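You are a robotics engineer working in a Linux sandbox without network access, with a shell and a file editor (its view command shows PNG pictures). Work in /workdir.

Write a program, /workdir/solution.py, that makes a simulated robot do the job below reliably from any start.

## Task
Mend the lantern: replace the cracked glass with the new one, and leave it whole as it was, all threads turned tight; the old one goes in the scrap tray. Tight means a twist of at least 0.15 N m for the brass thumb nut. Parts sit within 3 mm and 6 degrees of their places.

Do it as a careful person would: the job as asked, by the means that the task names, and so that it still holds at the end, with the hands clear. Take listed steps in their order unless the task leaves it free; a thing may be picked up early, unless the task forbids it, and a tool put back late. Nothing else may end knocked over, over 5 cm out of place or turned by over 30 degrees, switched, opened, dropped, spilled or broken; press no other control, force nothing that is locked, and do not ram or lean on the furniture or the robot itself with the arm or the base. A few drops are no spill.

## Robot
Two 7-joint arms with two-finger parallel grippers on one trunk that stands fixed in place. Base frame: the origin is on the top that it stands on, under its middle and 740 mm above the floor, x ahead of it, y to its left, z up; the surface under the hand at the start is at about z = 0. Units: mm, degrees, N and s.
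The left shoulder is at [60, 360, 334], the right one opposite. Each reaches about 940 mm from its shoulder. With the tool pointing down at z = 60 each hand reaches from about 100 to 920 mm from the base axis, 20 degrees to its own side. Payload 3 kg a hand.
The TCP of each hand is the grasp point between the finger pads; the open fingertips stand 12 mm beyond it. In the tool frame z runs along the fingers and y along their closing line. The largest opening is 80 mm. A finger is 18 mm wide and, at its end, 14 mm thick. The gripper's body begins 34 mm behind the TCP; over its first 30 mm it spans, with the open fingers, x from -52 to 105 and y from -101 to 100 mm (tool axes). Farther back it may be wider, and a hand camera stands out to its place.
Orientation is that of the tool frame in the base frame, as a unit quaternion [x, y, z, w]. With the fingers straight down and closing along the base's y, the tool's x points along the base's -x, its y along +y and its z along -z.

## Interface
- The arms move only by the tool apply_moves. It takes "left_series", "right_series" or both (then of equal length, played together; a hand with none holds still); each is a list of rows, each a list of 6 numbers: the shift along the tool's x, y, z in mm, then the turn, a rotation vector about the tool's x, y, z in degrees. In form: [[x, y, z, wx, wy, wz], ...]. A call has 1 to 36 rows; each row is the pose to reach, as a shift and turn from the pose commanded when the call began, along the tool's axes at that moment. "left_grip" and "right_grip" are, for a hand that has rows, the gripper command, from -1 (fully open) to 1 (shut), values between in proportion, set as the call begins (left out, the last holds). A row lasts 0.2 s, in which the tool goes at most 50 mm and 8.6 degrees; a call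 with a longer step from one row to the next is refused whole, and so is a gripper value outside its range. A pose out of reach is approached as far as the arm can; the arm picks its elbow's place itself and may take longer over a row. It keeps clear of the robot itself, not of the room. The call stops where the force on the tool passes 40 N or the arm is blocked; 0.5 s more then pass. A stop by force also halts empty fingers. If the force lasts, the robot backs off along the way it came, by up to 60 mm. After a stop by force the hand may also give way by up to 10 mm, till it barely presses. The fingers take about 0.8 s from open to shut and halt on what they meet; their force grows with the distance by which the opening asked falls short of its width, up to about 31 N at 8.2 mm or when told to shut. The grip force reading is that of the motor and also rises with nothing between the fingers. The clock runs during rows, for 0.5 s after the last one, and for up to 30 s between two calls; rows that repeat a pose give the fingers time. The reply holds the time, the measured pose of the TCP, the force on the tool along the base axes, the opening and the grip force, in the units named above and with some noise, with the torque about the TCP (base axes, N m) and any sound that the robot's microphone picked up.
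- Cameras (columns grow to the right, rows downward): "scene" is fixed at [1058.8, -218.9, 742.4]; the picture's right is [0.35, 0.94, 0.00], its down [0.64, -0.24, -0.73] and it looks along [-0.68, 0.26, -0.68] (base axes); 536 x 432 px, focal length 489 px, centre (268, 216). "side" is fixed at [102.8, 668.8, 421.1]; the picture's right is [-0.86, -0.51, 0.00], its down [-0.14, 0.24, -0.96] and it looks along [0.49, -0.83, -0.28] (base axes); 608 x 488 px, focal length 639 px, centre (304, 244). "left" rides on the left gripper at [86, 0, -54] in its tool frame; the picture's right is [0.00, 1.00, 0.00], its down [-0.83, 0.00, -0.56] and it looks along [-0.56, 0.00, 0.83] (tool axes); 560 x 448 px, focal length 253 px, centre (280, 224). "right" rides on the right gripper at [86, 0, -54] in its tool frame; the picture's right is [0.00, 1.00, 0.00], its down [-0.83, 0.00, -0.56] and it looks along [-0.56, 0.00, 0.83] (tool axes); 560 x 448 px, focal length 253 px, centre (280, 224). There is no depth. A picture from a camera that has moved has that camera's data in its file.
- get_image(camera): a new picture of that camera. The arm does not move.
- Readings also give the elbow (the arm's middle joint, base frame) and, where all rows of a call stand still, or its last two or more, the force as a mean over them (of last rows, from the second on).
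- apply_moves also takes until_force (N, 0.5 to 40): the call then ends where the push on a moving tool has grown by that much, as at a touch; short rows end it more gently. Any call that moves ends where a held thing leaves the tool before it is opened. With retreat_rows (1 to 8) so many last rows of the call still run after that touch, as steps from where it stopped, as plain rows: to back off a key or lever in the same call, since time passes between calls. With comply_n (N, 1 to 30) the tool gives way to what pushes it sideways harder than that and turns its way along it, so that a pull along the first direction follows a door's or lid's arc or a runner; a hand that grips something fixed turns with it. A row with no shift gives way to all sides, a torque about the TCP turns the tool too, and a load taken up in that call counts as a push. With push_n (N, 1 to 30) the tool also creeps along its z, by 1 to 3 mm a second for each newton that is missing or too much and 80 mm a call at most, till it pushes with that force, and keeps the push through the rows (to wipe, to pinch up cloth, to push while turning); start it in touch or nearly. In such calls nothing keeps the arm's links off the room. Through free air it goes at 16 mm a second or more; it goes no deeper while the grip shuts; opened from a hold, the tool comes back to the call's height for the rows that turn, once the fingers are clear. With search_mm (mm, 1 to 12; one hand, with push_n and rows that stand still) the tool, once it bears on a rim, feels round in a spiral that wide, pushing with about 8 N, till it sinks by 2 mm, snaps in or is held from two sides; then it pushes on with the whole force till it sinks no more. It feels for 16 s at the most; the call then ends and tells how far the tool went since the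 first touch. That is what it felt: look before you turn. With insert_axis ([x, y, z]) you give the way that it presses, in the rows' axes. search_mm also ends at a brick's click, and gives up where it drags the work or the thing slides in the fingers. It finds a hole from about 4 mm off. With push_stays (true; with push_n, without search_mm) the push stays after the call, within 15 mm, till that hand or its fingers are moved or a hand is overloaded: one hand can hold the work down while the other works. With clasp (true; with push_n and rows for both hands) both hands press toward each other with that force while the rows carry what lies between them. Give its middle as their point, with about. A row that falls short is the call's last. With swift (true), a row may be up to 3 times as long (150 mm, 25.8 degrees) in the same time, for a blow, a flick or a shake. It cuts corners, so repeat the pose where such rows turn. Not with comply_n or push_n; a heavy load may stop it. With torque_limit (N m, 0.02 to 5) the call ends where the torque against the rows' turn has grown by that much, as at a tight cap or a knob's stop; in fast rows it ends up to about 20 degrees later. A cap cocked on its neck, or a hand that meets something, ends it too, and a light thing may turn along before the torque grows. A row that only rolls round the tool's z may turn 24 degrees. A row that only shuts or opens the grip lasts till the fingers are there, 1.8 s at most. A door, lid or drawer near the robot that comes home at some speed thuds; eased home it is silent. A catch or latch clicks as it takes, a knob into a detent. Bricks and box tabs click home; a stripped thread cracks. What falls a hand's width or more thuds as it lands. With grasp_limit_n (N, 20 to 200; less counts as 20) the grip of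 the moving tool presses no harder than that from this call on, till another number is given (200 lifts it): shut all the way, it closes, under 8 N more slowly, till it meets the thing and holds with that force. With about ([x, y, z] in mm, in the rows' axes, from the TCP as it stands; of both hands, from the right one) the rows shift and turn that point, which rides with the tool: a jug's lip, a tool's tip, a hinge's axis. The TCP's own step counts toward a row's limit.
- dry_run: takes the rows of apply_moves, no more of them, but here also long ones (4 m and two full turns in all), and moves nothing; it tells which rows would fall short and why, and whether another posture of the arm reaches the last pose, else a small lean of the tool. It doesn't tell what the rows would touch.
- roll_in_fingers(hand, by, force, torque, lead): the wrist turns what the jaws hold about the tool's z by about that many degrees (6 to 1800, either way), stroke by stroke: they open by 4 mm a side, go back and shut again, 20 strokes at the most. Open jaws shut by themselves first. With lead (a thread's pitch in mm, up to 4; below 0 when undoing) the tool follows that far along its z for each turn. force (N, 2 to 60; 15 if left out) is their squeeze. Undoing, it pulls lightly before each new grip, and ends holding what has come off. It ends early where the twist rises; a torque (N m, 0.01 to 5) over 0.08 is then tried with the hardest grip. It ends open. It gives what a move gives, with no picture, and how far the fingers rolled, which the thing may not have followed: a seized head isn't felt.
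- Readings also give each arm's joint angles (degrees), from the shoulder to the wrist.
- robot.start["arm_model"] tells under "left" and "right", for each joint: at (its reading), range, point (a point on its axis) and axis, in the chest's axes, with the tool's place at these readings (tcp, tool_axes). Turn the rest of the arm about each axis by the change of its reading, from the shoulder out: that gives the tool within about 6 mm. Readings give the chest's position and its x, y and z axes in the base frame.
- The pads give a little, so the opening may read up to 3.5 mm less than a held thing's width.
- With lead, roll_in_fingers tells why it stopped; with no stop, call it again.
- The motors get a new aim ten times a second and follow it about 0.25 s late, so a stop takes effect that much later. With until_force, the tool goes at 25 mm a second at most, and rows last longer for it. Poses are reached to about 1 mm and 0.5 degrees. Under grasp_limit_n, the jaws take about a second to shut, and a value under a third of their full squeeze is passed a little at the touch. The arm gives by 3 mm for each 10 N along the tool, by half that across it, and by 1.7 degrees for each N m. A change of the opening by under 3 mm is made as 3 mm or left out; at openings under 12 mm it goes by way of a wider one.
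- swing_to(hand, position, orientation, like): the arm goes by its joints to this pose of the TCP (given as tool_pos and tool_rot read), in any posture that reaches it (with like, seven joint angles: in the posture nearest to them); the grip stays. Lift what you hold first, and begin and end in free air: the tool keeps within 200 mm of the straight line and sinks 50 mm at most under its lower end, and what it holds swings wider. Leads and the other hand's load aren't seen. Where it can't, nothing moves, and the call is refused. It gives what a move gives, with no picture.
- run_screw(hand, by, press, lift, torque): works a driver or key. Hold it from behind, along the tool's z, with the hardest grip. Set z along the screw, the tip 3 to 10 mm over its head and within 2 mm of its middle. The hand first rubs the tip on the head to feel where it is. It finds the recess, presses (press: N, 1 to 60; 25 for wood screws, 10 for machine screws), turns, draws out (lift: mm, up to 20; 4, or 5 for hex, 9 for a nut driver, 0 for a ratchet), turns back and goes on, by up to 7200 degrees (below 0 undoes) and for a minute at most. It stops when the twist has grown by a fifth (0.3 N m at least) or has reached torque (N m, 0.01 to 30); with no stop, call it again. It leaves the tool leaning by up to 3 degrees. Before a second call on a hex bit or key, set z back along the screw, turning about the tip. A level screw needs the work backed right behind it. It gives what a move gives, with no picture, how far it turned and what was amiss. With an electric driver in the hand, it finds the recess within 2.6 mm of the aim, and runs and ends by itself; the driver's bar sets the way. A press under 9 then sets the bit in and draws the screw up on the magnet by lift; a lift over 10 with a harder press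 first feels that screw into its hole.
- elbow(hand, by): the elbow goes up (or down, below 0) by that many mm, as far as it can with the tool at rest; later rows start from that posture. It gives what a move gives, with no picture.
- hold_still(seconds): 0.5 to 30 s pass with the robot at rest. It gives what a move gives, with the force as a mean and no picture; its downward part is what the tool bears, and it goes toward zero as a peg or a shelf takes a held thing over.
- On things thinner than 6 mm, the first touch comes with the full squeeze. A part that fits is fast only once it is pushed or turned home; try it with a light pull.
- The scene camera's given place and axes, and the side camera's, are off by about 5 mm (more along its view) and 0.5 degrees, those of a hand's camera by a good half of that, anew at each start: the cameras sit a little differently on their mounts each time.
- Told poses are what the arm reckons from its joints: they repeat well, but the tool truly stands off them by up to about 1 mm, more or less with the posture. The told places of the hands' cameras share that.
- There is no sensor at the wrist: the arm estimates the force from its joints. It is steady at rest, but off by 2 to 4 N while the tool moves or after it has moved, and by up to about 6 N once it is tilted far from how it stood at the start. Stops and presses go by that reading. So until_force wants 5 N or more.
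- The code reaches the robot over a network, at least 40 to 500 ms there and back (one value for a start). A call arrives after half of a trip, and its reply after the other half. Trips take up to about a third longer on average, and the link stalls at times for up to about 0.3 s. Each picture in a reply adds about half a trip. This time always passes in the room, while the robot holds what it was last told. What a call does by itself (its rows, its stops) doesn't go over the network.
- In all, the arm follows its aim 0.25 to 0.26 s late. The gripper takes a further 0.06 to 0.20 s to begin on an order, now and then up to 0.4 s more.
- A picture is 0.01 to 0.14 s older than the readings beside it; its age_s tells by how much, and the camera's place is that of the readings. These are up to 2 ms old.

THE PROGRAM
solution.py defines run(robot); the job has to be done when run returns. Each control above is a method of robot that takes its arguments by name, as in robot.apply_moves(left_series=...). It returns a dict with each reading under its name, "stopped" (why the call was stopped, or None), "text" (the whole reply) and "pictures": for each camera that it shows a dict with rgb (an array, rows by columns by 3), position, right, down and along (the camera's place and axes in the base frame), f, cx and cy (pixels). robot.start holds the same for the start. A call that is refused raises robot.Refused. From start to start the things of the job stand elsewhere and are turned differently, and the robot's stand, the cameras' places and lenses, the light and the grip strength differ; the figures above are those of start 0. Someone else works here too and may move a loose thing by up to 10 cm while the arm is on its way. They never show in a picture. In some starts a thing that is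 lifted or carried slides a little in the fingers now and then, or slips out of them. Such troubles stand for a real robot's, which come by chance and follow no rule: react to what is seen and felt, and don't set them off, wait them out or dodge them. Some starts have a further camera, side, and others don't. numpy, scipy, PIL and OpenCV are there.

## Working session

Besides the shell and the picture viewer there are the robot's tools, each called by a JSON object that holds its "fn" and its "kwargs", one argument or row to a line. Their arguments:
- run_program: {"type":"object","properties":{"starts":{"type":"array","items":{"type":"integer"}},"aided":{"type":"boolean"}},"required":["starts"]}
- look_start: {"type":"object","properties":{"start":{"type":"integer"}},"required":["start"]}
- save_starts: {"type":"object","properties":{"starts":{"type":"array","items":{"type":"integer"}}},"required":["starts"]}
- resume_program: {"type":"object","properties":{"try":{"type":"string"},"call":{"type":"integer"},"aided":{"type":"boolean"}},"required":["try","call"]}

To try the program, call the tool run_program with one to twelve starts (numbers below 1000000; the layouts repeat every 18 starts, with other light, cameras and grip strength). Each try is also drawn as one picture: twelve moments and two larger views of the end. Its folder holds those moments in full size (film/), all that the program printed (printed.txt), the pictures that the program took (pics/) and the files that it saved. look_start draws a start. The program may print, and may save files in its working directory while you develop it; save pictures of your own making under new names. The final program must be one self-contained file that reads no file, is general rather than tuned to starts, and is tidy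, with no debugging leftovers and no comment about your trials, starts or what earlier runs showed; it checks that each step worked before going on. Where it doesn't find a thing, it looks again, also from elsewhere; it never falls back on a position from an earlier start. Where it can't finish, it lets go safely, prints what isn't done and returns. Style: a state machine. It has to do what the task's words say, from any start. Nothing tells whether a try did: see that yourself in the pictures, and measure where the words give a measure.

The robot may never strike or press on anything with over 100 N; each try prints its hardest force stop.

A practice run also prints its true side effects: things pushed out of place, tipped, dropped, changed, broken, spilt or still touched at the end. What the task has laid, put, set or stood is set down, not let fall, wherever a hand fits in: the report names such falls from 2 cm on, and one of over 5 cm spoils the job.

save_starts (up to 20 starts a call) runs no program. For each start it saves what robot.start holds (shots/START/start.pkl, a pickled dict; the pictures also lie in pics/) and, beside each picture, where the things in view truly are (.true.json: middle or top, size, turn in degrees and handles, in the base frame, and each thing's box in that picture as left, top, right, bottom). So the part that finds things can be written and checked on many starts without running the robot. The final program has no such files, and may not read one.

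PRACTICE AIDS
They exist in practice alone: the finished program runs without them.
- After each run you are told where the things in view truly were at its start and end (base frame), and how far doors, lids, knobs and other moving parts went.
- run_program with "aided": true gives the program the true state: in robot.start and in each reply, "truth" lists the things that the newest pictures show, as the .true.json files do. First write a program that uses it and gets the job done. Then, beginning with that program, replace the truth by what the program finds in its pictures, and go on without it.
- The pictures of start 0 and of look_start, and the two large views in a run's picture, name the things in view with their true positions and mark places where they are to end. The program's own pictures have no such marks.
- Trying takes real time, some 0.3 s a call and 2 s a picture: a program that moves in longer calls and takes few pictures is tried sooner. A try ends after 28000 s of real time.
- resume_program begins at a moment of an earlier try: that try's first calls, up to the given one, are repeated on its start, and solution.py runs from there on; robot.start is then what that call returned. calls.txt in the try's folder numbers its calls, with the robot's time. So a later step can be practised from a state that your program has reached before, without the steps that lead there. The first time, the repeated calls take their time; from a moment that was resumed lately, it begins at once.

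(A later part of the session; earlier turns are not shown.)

View /workdir/runs/046_start453/film.png

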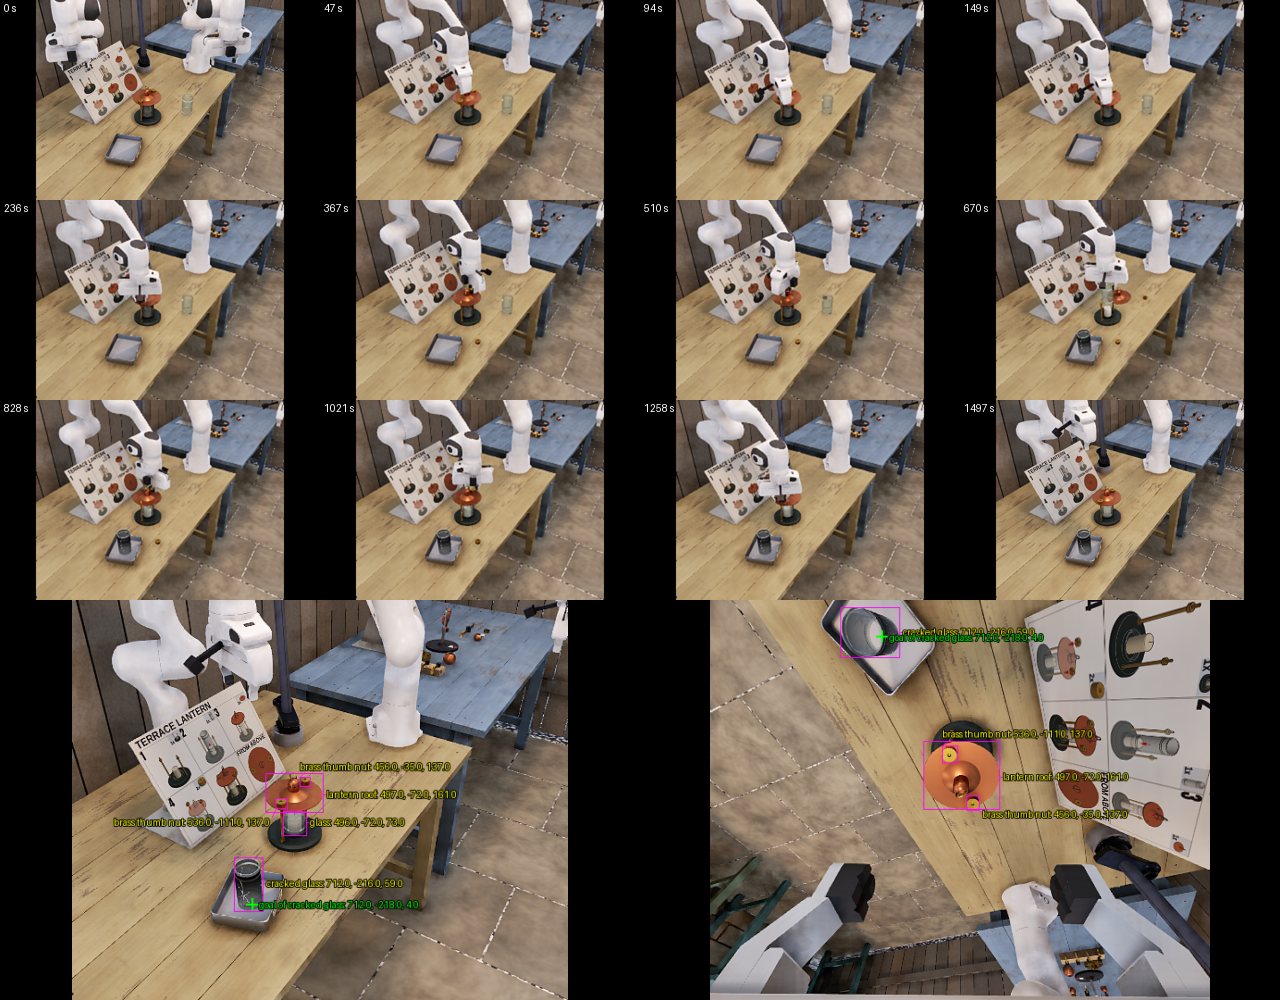

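View /workdir/runs/046_start456/film.png

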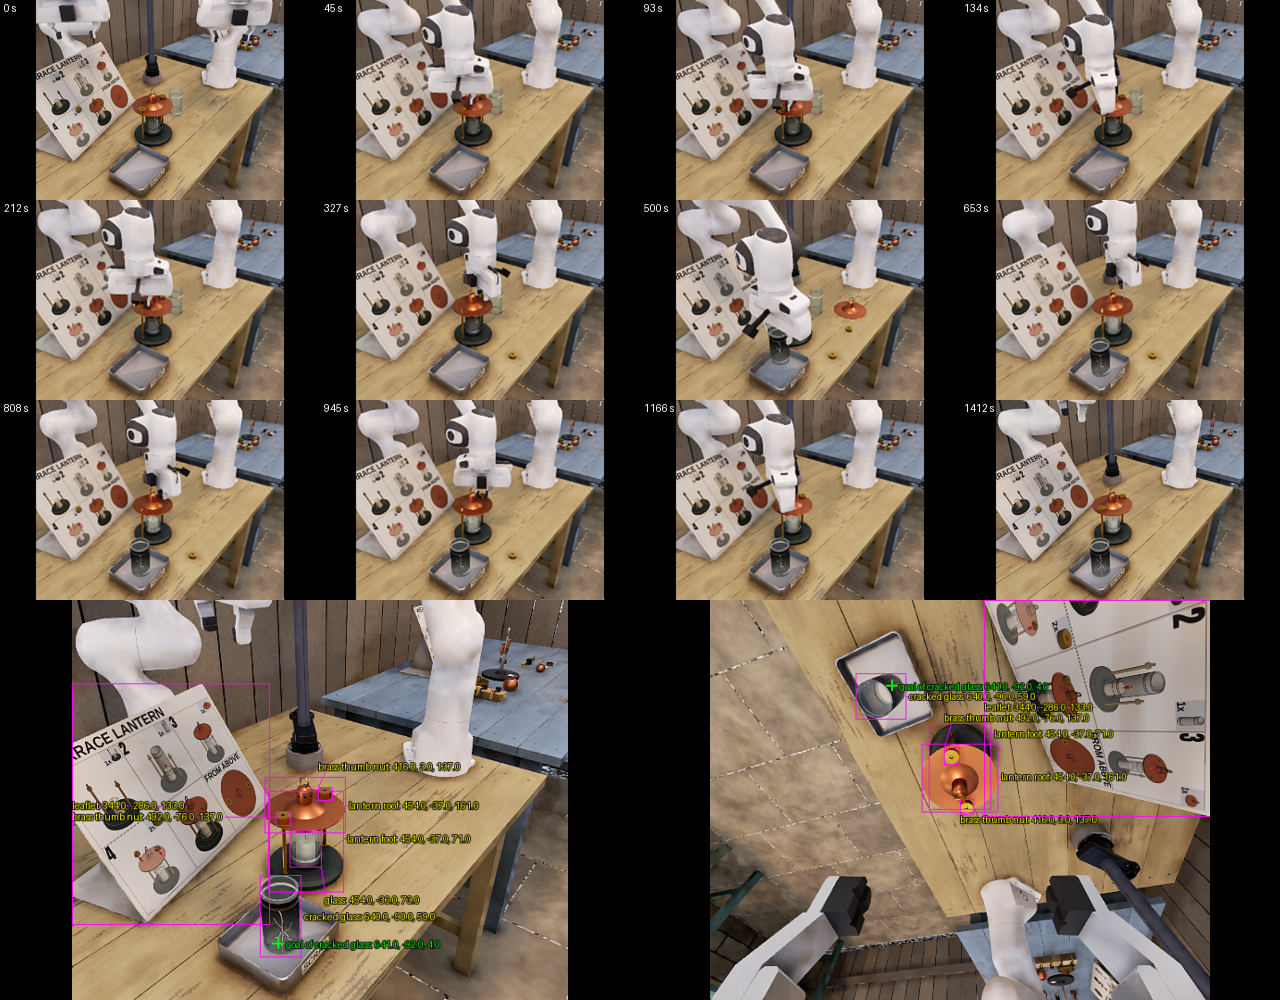

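{"fn": "run_program", "kwargs": {
  "starts": [462,463,464,465,466,467,475,480,482,484,493,503]
}}

```text
start 462: the program ran to its end; ended at 1564 s after 1061 calls; force stops 0; side effects: none; picture: runs/047_start462/film.png
truly, at the start (base frame, mm): glass middle [396.0, 155.0, 55.0], turned -115.0 degrees; lantern roof middle [389.0, -35.0, 161.0], turned 135.0 degrees; brass thumb nut middle [428.0, -74.0, 137.0], turned 135.0 degrees; brass thumb nut middle [350.0, 3.0, 137.0], turned 135.0 degrees; cracked glass middle [389.0, -35.0, 73.0], turned 135.0 degrees; lantern scrap top [603.0, -77.0, 4.0], turned 125.0 degrees; scrap tray middle [603.0, -77.0, 18.0], turned 125.0 degrees; lantern foot middle [389.0, -35.0, 71.0], turned 135.0 degrees; leaflet middle [210.0, -202.0, 133.0], turned 147.0 degrees
truly, at the end (base frame, mm): glass middle [383.0, -46.0, 73.0], turned -33.0 degrees; lantern roof middle [384.0, -45.0, 161.0], turned 141.0 degrees; brass thumb nut middle [425.0, -81.0, 137.0], turned 157.0 degrees; brass thumb nut middle [341.0, -11.0, 137.0], turned -37.0 degrees; cracked glass middle [603.0, -77.0, 59.0], turned 89.0 degrees; lantern scrap top [603.0, -77.0, 4.0], turned 125.0 degrees; leaflet middle [210.0, -202.0, 133.0], turned 147.0 degrees; lantern foot middle [383.0, -46.0, 71.0], turned 140.0 degrees
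UNSCREW: the nut left the fingers
PUT_ASIDE: the nut left the fingers
PUT_ASIDE: the nut left the fingers
SEAT_ROOF: the roof left the fingers
SEAT_ROOF: the roof has slid in the fingers
A nut is tight: it stopped the hand at 0.25 N m, then bore 0.37 N m.
A nut is tight: it stopped the hand at 0.25 N m, then bore 0.43 N m.
The lantern is mended, and the cracked glass is in the tray.

start 463: the program ran to its end; ended at 1208 s after 845 calls; force stops 0; side effects: none; picture: runs/047_start463/film.png
truly, at the start (base frame, mm): glass middle [343.0, 17.0, 55.0], turned -150.0 degrees; lantern roof middle [460.0, -106.0, 161.0], turned 135.0 degrees; brass thumb nut middle [498.0, -145.0, 137.0], turned 135.0 degrees; brass thumb nut middle [421.0, -67.0, 137.0], turned 135.0 degrees; cracked glass middle [460.0, -106.0, 73.0], turned 135.0 degrees; lantern scrap top [611.0, -290.0, 4.0], turned 106.0 degrees; leaflet middle [323.0, -333.0, 133.0], turned 133.0 degrees; lantern foot middle [460.0, -106.0, 71.0], turned 135.0 degrees; scrap tray middle [611.0, -290.0, 18.0], turned 106.0 degrees
truly, at the end (base frame, mm): glass middle [463.0, -99.0, 73.0], turned -69.0 degrees; lantern roof middle [463.0, -100.0, 161.0], turned 137.0 degrees; brass thumb nut middle [504.0, -138.0, 137.0], turned -70.0 degrees; brass thumb nut middle [423.0, -63.0, 137.0], turned -94.0 degrees; cracked glass middle [615.0, -289.0, 59.0], turned 10.0 degrees; lantern scrap top [611.0, -290.0, 4.0], turned 106.0 degrees; leaflet middle [323.0, -333.0, 133.0], turned 133.0 degrees; lantern foot middle [464.0, -101.0, 71.0], turned 137.0 degrees
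A nut is tight: it stopped the hand at 0.25 N m, then bore 0.47 N m.
A nut is tight: it stopped the hand at 0.25 N m, then bore 0.28 N m.
The lantern is mended, and the cracked glass is in the tray.

start 464: the program ran to its end; ended at 1604 s after 961 calls; force stops 0; side effects: none; picture: runs/047_start464/film.png
truly, at the start (base frame, mm): glass middle [319.0, 72.0, 55.0], turned 102.0 degrees; lantern roof middle [389.0, -35.0, 161.0], turned 135.0 degrees; brass thumb nut middle [428.0, -74.0, 137.0], turned 135.0 degrees; brass thumb nut middle [350.0, 3.0, 137.0], turned 135.0 degrees; cracked glass middle [389.0, -35.0, 73.0], turned 135.0 degrees; lantern scrap top [635.0, -96.0, 4.0], turned 128.0 degrees; leaflet middle [240.0, -212.0, 133.0], turned 146.0 degrees; scrap tray middle [635.0, -96.0, 18.0], turned 128.0 degrees; lantern foot middle [389.0, -35.0, 71.0], turned 135.0 degrees
truly, at the end (base frame, mm): glass middle [380.0, -45.0, 73.0], turned -169.0 degrees; lantern roof middle [382.0, -45.0, 161.0], turned 138.0 degrees; brass thumb nut middle [422.0, -81.0, 137.0], turned -98.0 degrees; brass thumb nut middle [340.0, -9.0, 137.0], turned -56.0 degrees; cracked glass middle [638.0, -94.0, 59.0], turned 27.0 degrees; lantern scrap top [635.0, -96.0, 4.0], turned 128.0 degrees; leaflet middle [240.0, -212.0, 133.0], turned 146.0 degrees
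A nut is tight: it stopped the hand at 0.25 N m, then bore 0.47 N m.
A nut is tight: it stopped the hand at 0.25 N m, then bore 0.38 N m.
The lantern is mended, and the cracked glass is in the tray.

start 465: the program ran to its end; ended at 1289 s after 879 calls; force stops 0; side effects: none; picture: runs/047_start465/film.png
truly, at the start (base frame, mm): glass middle [445.0, 69.0, 55.0], turned -163.0 degrees; lantern roof middle [460.0, -106.0, 161.0], turned 135.0 degrees; brass thumb nut middle [498.0, -145.0, 137.0], turned 135.0 degrees; brass thumb nut middle [421.0, -67.0, 137.0], turned 135.0 degrees; cracked glass middle [460.0, -106.0, 73.0], turned 135.0 degrees; lantern scrap top [628.0, -291.0, 4.0], turned 147.0 degrees; leaflet middle [369.0, -372.0, 133.0], turned 126.0 degrees; scrap tray middle [628.0, -291.0, 18.0], turned 147.0 degrees; lantern foot middle [460.0, -106.0, 71.0], turned 135.0 degrees
truly, at the end (base frame, mm): glass middle [454.0, -103.0, 73.0], turned -48.0 degrees; lantern roof middle [456.0, -104.0, 161.0], turned 130.0 degrees; brass thumb nut middle [490.0, -146.0, 137.0], turned -99.0 degrees; brass thumb nut middle [419.0, -62.0, 137.0], turned -139.0 degrees; cracked glass middle [629.0, -291.0, 59.0], turned 9.0 degrees; lantern scrap top [628.0, -291.0, 4.0], turned 147.0 degrees; leaflet middle [369.0, -372.0, 133.0], turned 126.0 degrees
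A nut is tight: it stopped the hand at 0.25 N m, then bore 0.32 N m.
A nut is tight: it stopped the hand at 0.25 N m, then bore 0.27 N m.
The lantern is mended, and the cracked glass is in the tray.

start 466: the program ran to its end; ended at 1245 s after 827 calls; force stops 0; side effects: none; picture: runs/047_start466/film.png
truly, at the start (base frame, mm): glass middle [363.0, 68.0, 55.0], turned -171.0 degrees; lantern roof middle [460.0, -35.0, 161.0], turned 135.0 degrees; brass thumb nut middle [498.0, -74.0, 137.0], turned 135.0 degrees; brass thumb nut middle [421.0, 3.0, 137.0], turned 135.0 degrees; cracked glass middle [460.0, -35.0, 73.0], turned 135.0 degrees; lantern scrap top [611.0, -198.0, 4.0], turned 164.0 degrees; scrap tray middle [611.0, -198.0, 18.0], turned 164.0 degrees; lantern foot middle [460.0, -35.0, 71.0], turned 135.0 degrees
truly, at the end (base frame, mm): glass middle [453.0, -42.0, 73.0], turned 1.0 degrees; lantern roof middle [453.0, -40.0, 161.0], turned 132.0 degrees; brass thumb nut middle [489.0, -82.0, 137.0], turned -31.0 degrees; brass thumb nut middle [416.0, 0.0, 137.0], turned 103.0 degrees; cracked glass middle [611.0, -197.0, 59.0], turned 18.0 degrees; lantern scrap top [611.0, -198.0, 4.0], turned 164.0 degrees
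A nut is tight: it stopped the hand at 0.25 N m, then bore 0.38 N m.
A nut is tight: it stopped the hand at 0.25 N m, then bore 0.33 N m.
The lantern is mended, and the cracked glass is in the tray.

start 467: the program ran to its end; ended at 1422 s after 950 calls; force stops 0; side effects: none; picture: runs/047_start467/film.png
truly, at the start (base frame, mm): glass middle [194.0, 44.0, 55.0], turned 175.0 degrees; lantern roof middle [318.0, -35.0, 161.0], turned 135.0 degrees; brass thumb nut middle [357.0, -74.0, 137.0], turned 135.0 degrees; brass thumb nut middle [279.0, 3.0, 137.0], turned 135.0 degrees; cracked glass middle [318.0, -35.0, 73.0], turned 135.0 degrees; lantern scrap top [451.0, -173.0, 4.0], turned 154.0 degrees; scrap tray middle [451.0, -173.0, 18.0], turned 154.0 degrees; leaflet middle [234.0, -270.0, 133.0], turned 136.0 degrees
truly, at the end (base frame, mm): glass middle [310.0, -46.0, 73.0], turned -140.0 degrees; lantern roof middle [310.0, -46.0, 161.0], turned 131.0 degrees; brass thumb nut middle [347.0, -87.0, 137.0], turned -172.0 degrees; brass thumb nut middle [274.0, -5.0, 137.0], turned -60.0 degrees; cracked glass middle [452.0, -170.0, 59.0], turned 27.0 degrees; lantern scrap top [451.0, -173.0, 4.0], turned 154.0 degrees; leaflet middle [234.0, -270.0, 133.0], turned 136.0 degrees; scrap tray middle [451.0, -173.0, 18.0], turned 154.0 degrees
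A nut is tight: it stopped the hand at 0.25 N m, then bore 0.29 N m.
A nut is tight: it stopped the hand at 0.25 N m, then bore 0.28 N m.
The lantern is mended, and the cracked glass is in the tray.

start 475: the program ran to its end; ended at 1445 s after 1296 calls; force stops 0; side effects: none; picture: runs/047_start475/film.png
truly, at the start (base frame, mm): glass middle [23.0, 198.0, 55.0], turned -44.0 degrees; lantern roof middle [247.0, 318.0, 161.0], turned -135.0 degrees; brass thumb nut middle [286.0, 357.0, 137.0], turned -135.0 degrees; brass thumb nut middle [209.0, 279.0, 137.0], turned -135.0 degrees; cracked glass middle [247.0, 318.0, 73.0], turned -135.0 degrees; lantern scrap top [337.0, 510.0, 4.0], turned -150.0 degrees; leaflet middle [470.0, 137.0, 133.0], turned -149.0 degrees; scrap tray middle [337.0, 510.0, 18.0], turned -150.0 degrees; lantern foot middle [247.0, 318.0, 71.0], turned -135.0 degrees
truly, at the end (base frame, mm): glass middle [254.0, 313.0, 73.0], turned 124.0 degrees; lantern roof middle [256.0, 313.0, 161.0], turned -137.0 degrees; brass thumb nut middle [295.0, 350.0, 137.0], turned -31.0 degrees; brass thumb nut middle [215.0, 275.0, 137.0], turned -174.0 degrees; cracked glass middle [337.0, 510.0, 59.0], turned -169.0 degrees; lantern scrap top [337.0, 510.0, 4.0], turned -150.0 degrees; leaflet middle [470.0, 137.0, 133.0], turned -149.0 degrees; lantern foot middle [255.0, 312.0, 71.0], turned -137.0 degrees
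TIGHTEN: the right arm did not get there: out of reach
STEP_AWAY: the right arm finds no way
A nut is tight: it stopped the hand at 0.25 N m, then bore 0.37 N m.
A nut is tight: it stopped the hand at 0.25 N m, then bore 0.36 N m.
The lantern is mended, and the cracked glass is in the tray.

start 480: the program ran to its end; ended at 1373 s after 1006 calls; force stops 0; side effects: none; picture: runs/047_start480/film.png
truly, at the start (base frame, mm): glass middle [396.0, 155.0, 55.0], turned -115.0 degrees; lantern roof middle [389.0, -35.0, 161.0], turned 135.0 degrees; brass thumb nut middle [428.0, -74.0, 137.0], turned 135.0 degrees; brass thumb nut middle [350.0, 3.0, 137.0], turned 135.0 degrees; cracked glass middle [389.0, -35.0, 73.0], turned 135.0 degrees; lantern scrap top [603.0, -77.0, 4.0], turned 125.0 degrees; leaflet middle [210.0, -202.0, 133.0], turned 147.0 degrees; lantern foot middle [389.0, -35.0, 71.0], turned 135.0 degrees; scrap tray middle [603.0, -77.0, 18.0], turned 125.0 degrees
truly, at the end (base frame, mm): glass middle [381.0, -38.0, 73.0], turned -33.0 degrees; lantern roof middle [381.0, -37.0, 161.0], turned 141.0 degrees; brass thumb nut middle [424.0, -72.0, 137.0], turned -55.0 degrees; brass thumb nut middle [338.0, -4.0, 137.0], turned -94.0 degrees; cracked glass middle [602.0, -76.0, 59.0], turned 101.0 degrees; lantern scrap top [603.0, -77.0, 4.0], turned 125.0 degrees; leaflet middle [210.0, -202.0, 133.0], turned 147.0 degrees
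PICK_UP: the roof left the fingers
A nut is tight: it stopped the hand at 0.25 N m, then bore 0.30 N m.
A nut is tight: it stopped the hand at 0.25 N m, then bore 0.44 N m.
The lantern is mended, and the cracked glass is in the tray.

start 482: the program ran to its end; ended at 1408 s after 967 calls; force stops 0; side effects: none; picture: runs/047_start482/film.png
truly, at the start (base frame, mm): glass middle [319.0, 72.0, 55.0], turned 102.0 degrees; lantern roof middle [389.0, -35.0, 161.0], turned 135.0 degrees; brass thumb nut middle [428.0, -74.0, 137.0], turned 135.0 degrees; brass thumb nut middle [350.0, 3.0, 137.0], turned 135.0 degrees; cracked glass middle [389.0, -35.0, 73.0], turned 135.0 degrees; lantern scrap top [635.0, -96.0, 4.0], turned 128.0 degrees; scrap tray middle [635.0, -96.0, 18.0], turned 128.0 degrees; leaflet middle [240.0, -212.0, 133.0], turned 146.0 degrees; lantern foot middle [389.0, -35.0, 71.0], turned 135.0 degrees
truly, at the end (base frame, mm): glass middle [382.0, -46.0, 73.0], turned -178.0 degrees; lantern roof middle [383.0, -46.0, 161.0], turned 132.0 degrees; brass thumb nut middle [419.0, -88.0, 137.0], turned -148.0 degrees; brass thumb nut middle [346.0, -6.0, 137.0], turned 83.0 degrees; cracked glass middle [639.0, -94.0, 59.0], turned 26.0 degrees; lantern scrap top [635.0, -96.0, 4.0], turned 128.0 degrees; leaflet middle [240.0, -212.0, 133.0], turned 146.0 degrees; lantern foot middle [383.0, -47.0, 71.0], turned 132.0 degrees
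SET_NUT: the nut left the fingers
A nut is tight: it stopped the hand at 0.25 N m, then bore 0.58 N m.
A nut is tight: it stopped the hand at 0.25 N m, then bore 0.33 N m.
The lantern is mended, and the cracked glass is in the tray.

start 484: the program ran to its end; ended at 1324 s after 863 calls; force stops 0; side effects: none; picture: runs/047_start484/film.png
truly, at the start (base frame, mm): glass middle [363.0, 68.0, 55.0], turned -171.0 degrees; lantern roof middle [460.0, -35.0, 161.0], turned 135.0 degrees; brass thumb nut middle [498.0, -74.0, 137.0], turned 135.0 degrees; brass thumb nut middle [421.0, 3.0, 137.0], turned 135.0 degrees; cracked glass middle [460.0, -35.0, 73.0], turned 135.0 degrees; lantern scrap top [611.0, -198.0, 4.0], turned 164.0 degrees; lantern foot middle [460.0, -35.0, 71.0], turned 135.0 degrees; scrap tray middle [611.0, -198.0, 18.0], turned 164.0 degrees; leaflet middle [229.0, -167.0, 133.0], turned 142.0 degrees
truly, at the end (base frame, mm): glass middle [459.0, -29.0, 73.0], turned -109.0 degrees; lantern roof middle [461.0, -30.0, 161.0], turned 130.0 degrees; brass thumb nut middle [495.0, -72.0, 137.0], turned 116.0 degrees; brass thumb nut middle [423.0, 12.0, 137.0], turned -50.0 degrees; cracked glass middle [611.0, -197.0, 59.0], turned 19.0 degrees; lantern scrap top [611.0, -198.0, 4.0], turned 164.0 degrees
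A nut is tight: it stopped the hand at 0.25 N m, then bore 0.32 N m.
A nut is tight: it stopped the hand at 0.25 N m, then bore 0.36 N m.
The lantern is mended, and the cracked glass is in the tray.

start 493: the program ran to its end; ended at 1631 s after 1365 calls; force stops 0; side effects: none; picture: runs/047_start493/film.png
truly, at the start (base frame, mm): glass middle [23.0, 198.0, 55.0], turned -44.0 degrees; lantern roof middle [247.0, 318.0, 161.0], turned -135.0 degrees; brass thumb nut middle [286.0, 357.0, 137.0], turned -135.0 degrees; brass thumb nut middle [209.0, 279.0, 137.0], turned -135.0 degrees; cracked glass middle [247.0, 318.0, 73.0], turned -135.0 degrees; lantern scrap top [337.0, 510.0, 4.0], turned -150.0 degrees; leaflet middle [470.0, 137.0, 133.0], turned -149.0 degrees; scrap tray middle [337.0, 510.0, 18.0], turned -150.0 degrees
truly, at the end (base frame, mm): glass middle [248.0, 317.0, 73.0], turned 84.0 degrees; lantern roof middle [248.0, 317.0, 161.0], turned -128.0 degrees; brass thumb nut middle [282.0, 361.0, 137.0], turned -157.0 degrees; brass thumb nut middle [214.0, 274.0, 137.0], turned 87.0 degrees; cracked glass middle [335.0, 510.0, 59.0], turned -171.0 degrees; lantern scrap top [337.0, 510.0, 4.0], turned -150.0 degrees; leaflet middle [470.0, 137.0, 133.0], turned -149.0 degrees
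SURVEY: the right arm did not get there: out of reach
A nut is tight: it stopped the hand at 0.25 N m, then bore 0.38 N m.
A nut is tight: it stopped the hand at 0.25 N m, then bore 0.21 N m.
The lantern is mended, and the cracked glass is in the tray.

start 503: the program ran to its end; ended at 1490 s after 888 calls; force stops 0; side effects: none; picture: runs/047_start503/film.png
truly, at the start (base frame, mm): glass middle [194.0, 44.0, 55.0], turned 175.0 degrees; lantern roof middle [318.0, -35.0, 161.0], turned 135.0 degrees; brass thumb nut middle [357.0, -74.0, 137.0], turned 135.0 degrees; brass thumb nut middle [279.0, 3.0, 137.0], turned 135.0 degrees; cracked glass middle [318.0, -35.0, 73.0], turned 135.0 degrees; lantern scrap top [451.0, -173.0, 4.0], turned 154.0 degrees; scrap tray middle [451.0, -173.0, 18.0], turned 154.0 degrees
truly, at the end (base frame, mm): glass middle [309.0, -39.0, 73.0], turned -139.0 degrees; lantern roof middle [310.0, -40.0, 161.0], turned 131.0 degrees; brass thumb nut middle [345.0, -81.0, 137.0], turned -76.0 degrees; brass thumb nut middle [273.0, 2.0, 137.0], turned 46.0 degrees; cracked glass middle [450.0, -172.0, 59.0], turned 88.0 degrees; lantern scrap top [451.0, -173.0, 4.0], turned 154.0 degrees; leaflet middle [234.0, -270.0, 133.0], turned 136.0 degrees; scrap tray middle [451.0, -173.0, 18.0], turned 154.0 degrees
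A nut is tight: it stopped the hand at 0.25 N m, then bore 0.38 N m.
A nut is tight: it stopped the hand at 0.25 N m, then bore 0.47 N m.
The lantern is mended, and the cracked glass is in the tray.
```

View /workdir/runs/047_start462/film.png

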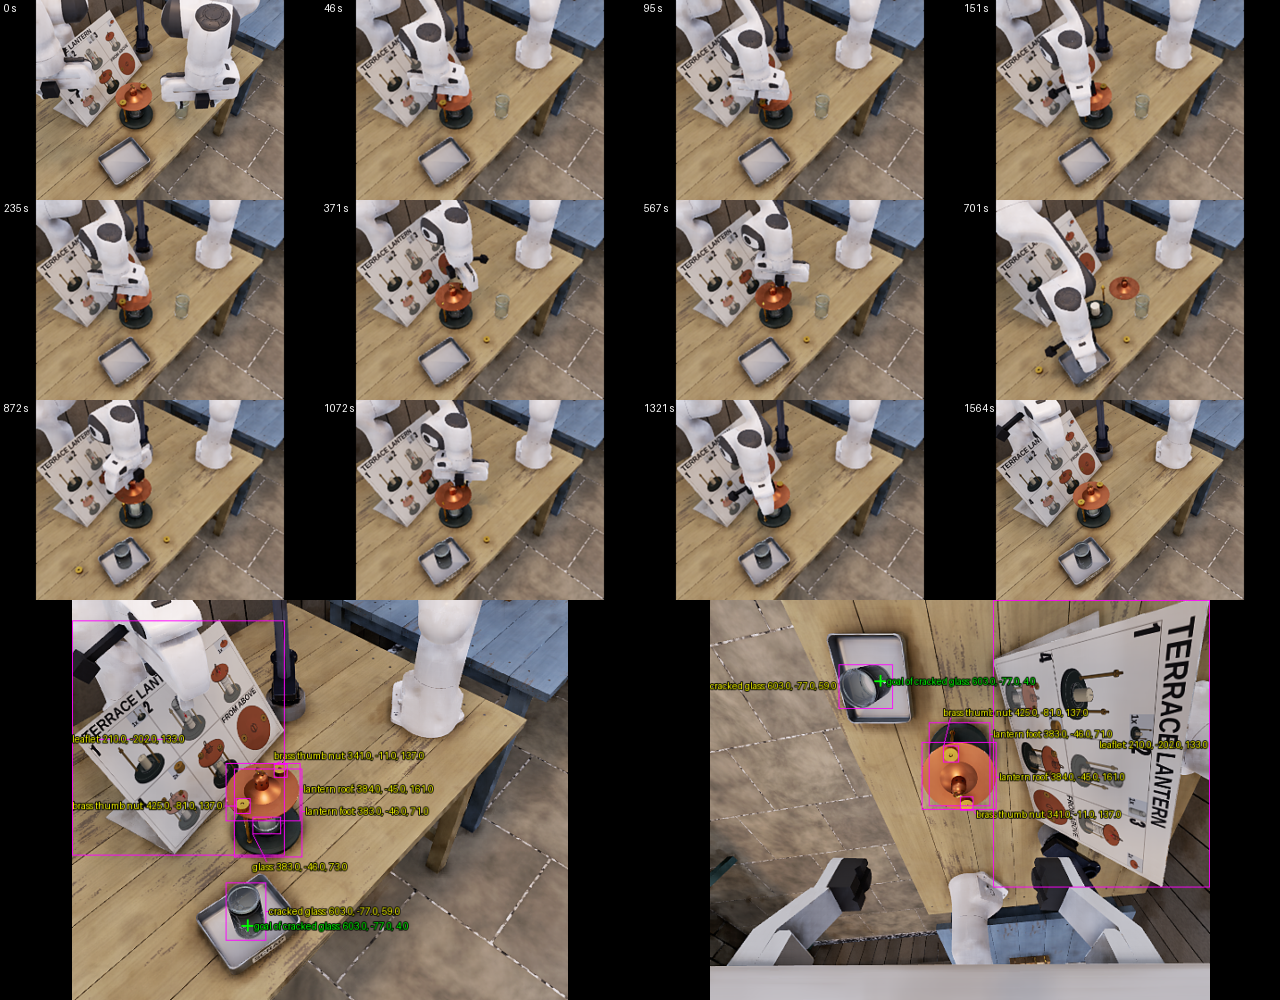

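View /workdir/runs/047_start475/film.png

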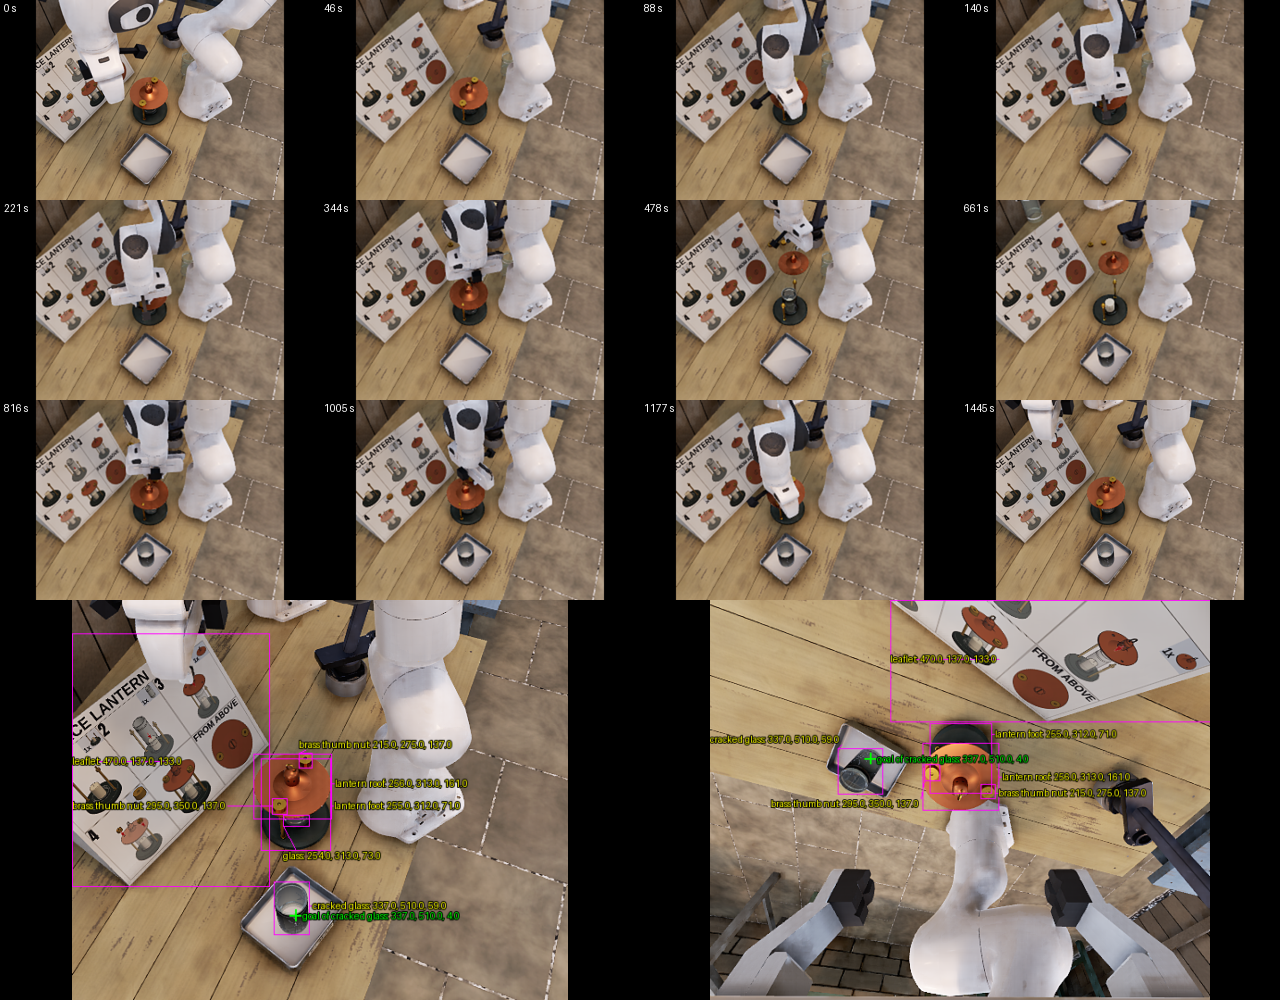

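View /workdir/runs/047_start493/film.png

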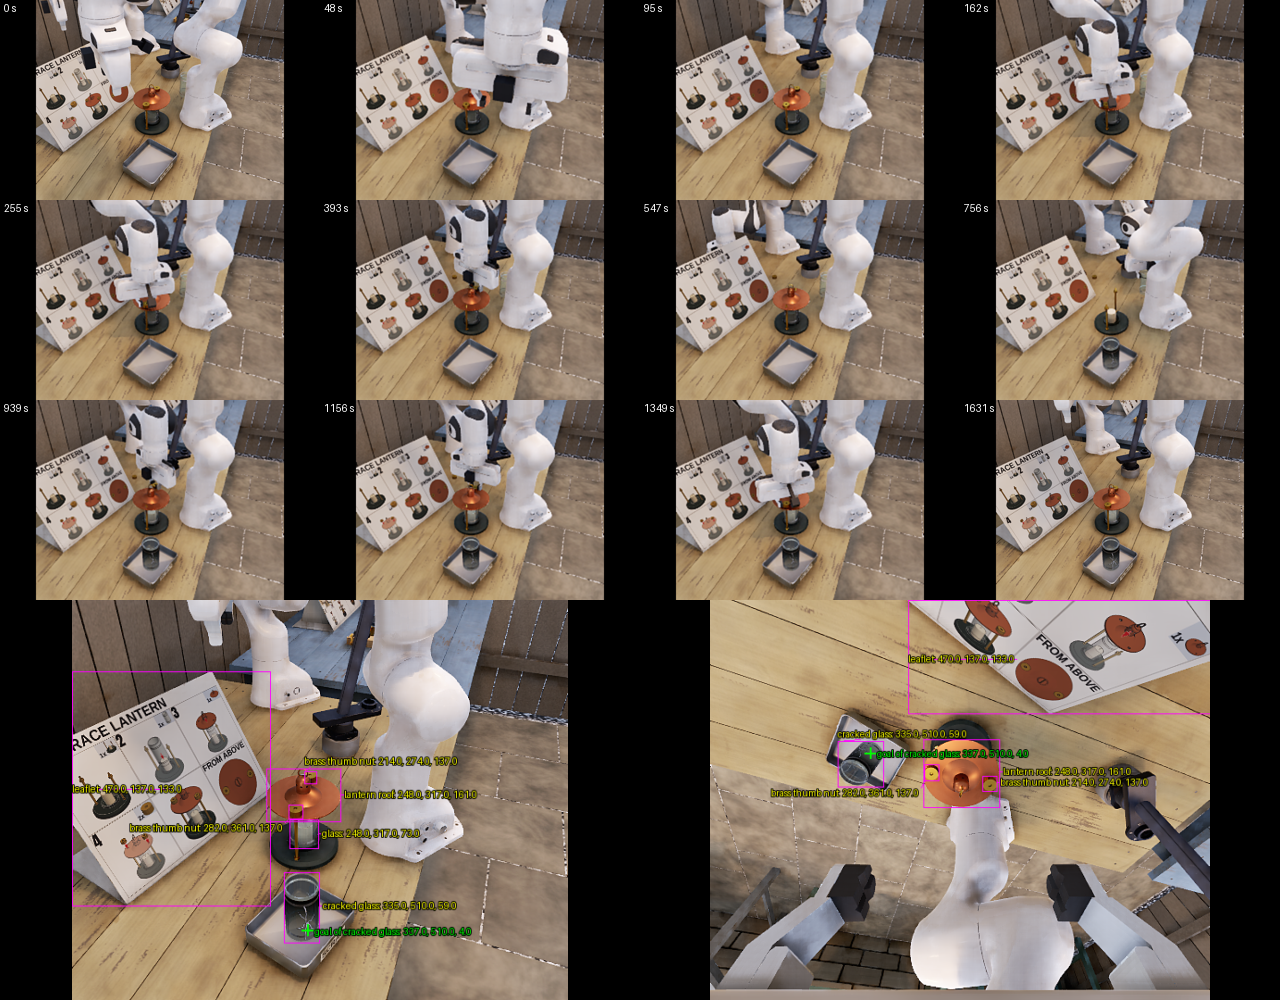

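```bash
cd /workdir; cmp solution.py /tmp/final_046.py && echo same; wc -l solution.py; grep -nE "open\(|pickle|truth|\.json|imwrite|\.save\(|TODO|DEBUG|debug|start [0-9]|trial|layout|earlier run" solution.py; echo ---; grep -n "^import\|^from" solution.py; echo ---; sed -n 1,60p solution.py; echo; for d in runs/046_* runs/047_*; do echo "== $d"; cat $d/printed.txt | grep -v "A nut is tight" | grep -v "is mended"; done
```

```text
same
2319 solution.py
---
6:import copy
7:import re
8:from collections import Counter, namedtuple
9:from contextlib import suppress
10:from enum import Enum
11:from itertools import islice, product
13:import cv2
14:import numpy as np
15:from scipy import ndimage
16:from scipy.spatial.transform import Rotation
---
"""Mend the lantern: nuts off, roof off, old glass to the tray, new glass in, roof on, nuts tight.

Lengths are in mm and angles in degrees, in the base frame unless said otherwise.  The "yaw" of a
hand that points down is the direction in which its camera looks.
"""
import copy
import re
from collections import Counter, namedtuple
from contextlib import suppress
from enum import Enum
from itertools import islice, product

import cv2
import numpy as np
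from scipy import ndimage
from scipy.spatial.transform import Rotation

# The parts.  A part's own frame has its origin in the middle of its underside.
FOOT_R, FOOT_EDGE, FOOT_H = 70.8, 10.0, 18.0
SEAT_R, SEAT_TOP, CANDLE_R, CANDLE_TOP = 33.0, 26.0, 18.0, 76.0
ROD_OFFSET, ROD_R, COLLAR_R, COLLAR_TOP, THREAD_TOP, ROD_TOP = 55.0, 3.0, 7.8, 128.0, 137.0, 142.0
ROOF_R, ROOF_T, ROOF_HOLE_R, CHIMNEY_R, CHIMNEY_TOP, ROOF_H = 70.8, 3.0, 4.1, 14.0, 47.0, 65.0
NUT_R, NUT_H, NUT_HOLE_R, COUNTERSINK_R = 12.6, 12.0, 3.1, 4.0
NUT_SEAT = COLLAR_TOP + ROOF_T
GLASS_R, GLASS_BORE_R, GLASS_H, GLASS_BANDS = 28.0, 24.3, 110.0, ((15.0, 20.0), (91.4, 96.4))
TRAY_SIZE, TRAY_FLOOR, TRAY_H = (150.0, 130.0), 4.0, 35.0
LEAFLET_SIZE, RIB_OFFSET, RIB_BACK = (420.0, 148.0, 265.0), 126.0, 33.0
MAST = ((0.0, 0.0, 20.0), (-140.0, 0.0, 750.0), 45.0)

UP = np.array([0.0, 0.0, 1.0])


# ---------------------------------------------------------------------------------- geometry

def wrap(angle):
    return (angle + 180.0) % 360.0 - 180.0


def heading(angle):
    """Level unit vector(s) at the given angle(s)."""
    a = np.radians(angle)
    return np.stack([np.cos(a), np.sin(a), np.zeros_like(a)], -1)


def bearing(vector):
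    return np.degrees(np.arctan2(vector[..., 1], vector[..., 0]))


def length(vector):
    return np.linalg.norm(vector, axis=-1)


def unit(vector):
    return vector / np.maximum(length(vector), 1e-9)[..., None]


def dot(first, second):
    return (first * second).sum(-1, keepdims=True)



== runs/046_start450
== runs/046_start451
PICK_UP: the nut does not stand where it should
== runs/046_start452
== runs/046_start453
SEAT_GLASS: the new glass left the fingers
== runs/046_start454
== runs/046_start455
== runs/046_start456
PICK_UP: the nut does not stand where it should
SET_NUT: the nut does not go into its place
== runs/046_start457
== runs/046_start458
== runs/046_start459
== runs/046_start460
== runs/046_start461
== runs/047_start462
UNSCREW: the nut left the fingers
PUT_ASIDE: the nut left the fingers
PUT_ASIDE: the nut left the fingers
SEAT_ROOF: the roof left the fingers
SEAT_ROOF: the roof has slid in the fingers
== runs/047_start463
== runs/047_start464
== runs/047_start465
== runs/047_start466
== runs/047_start467
== runs/047_start475
TIGHTEN: the right arm did not get there: out of reach
STEP_AWAY: the right arm finds no way
== runs/047_start480
PICK_UP: the roof left the fingers
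== runs/047_start482
SET_NUT: the nut left the fingers
== runs/047_start484
== runs/047_start493
SURVEY: the right arm did not get there: out of reach
== runs/047_start503
```

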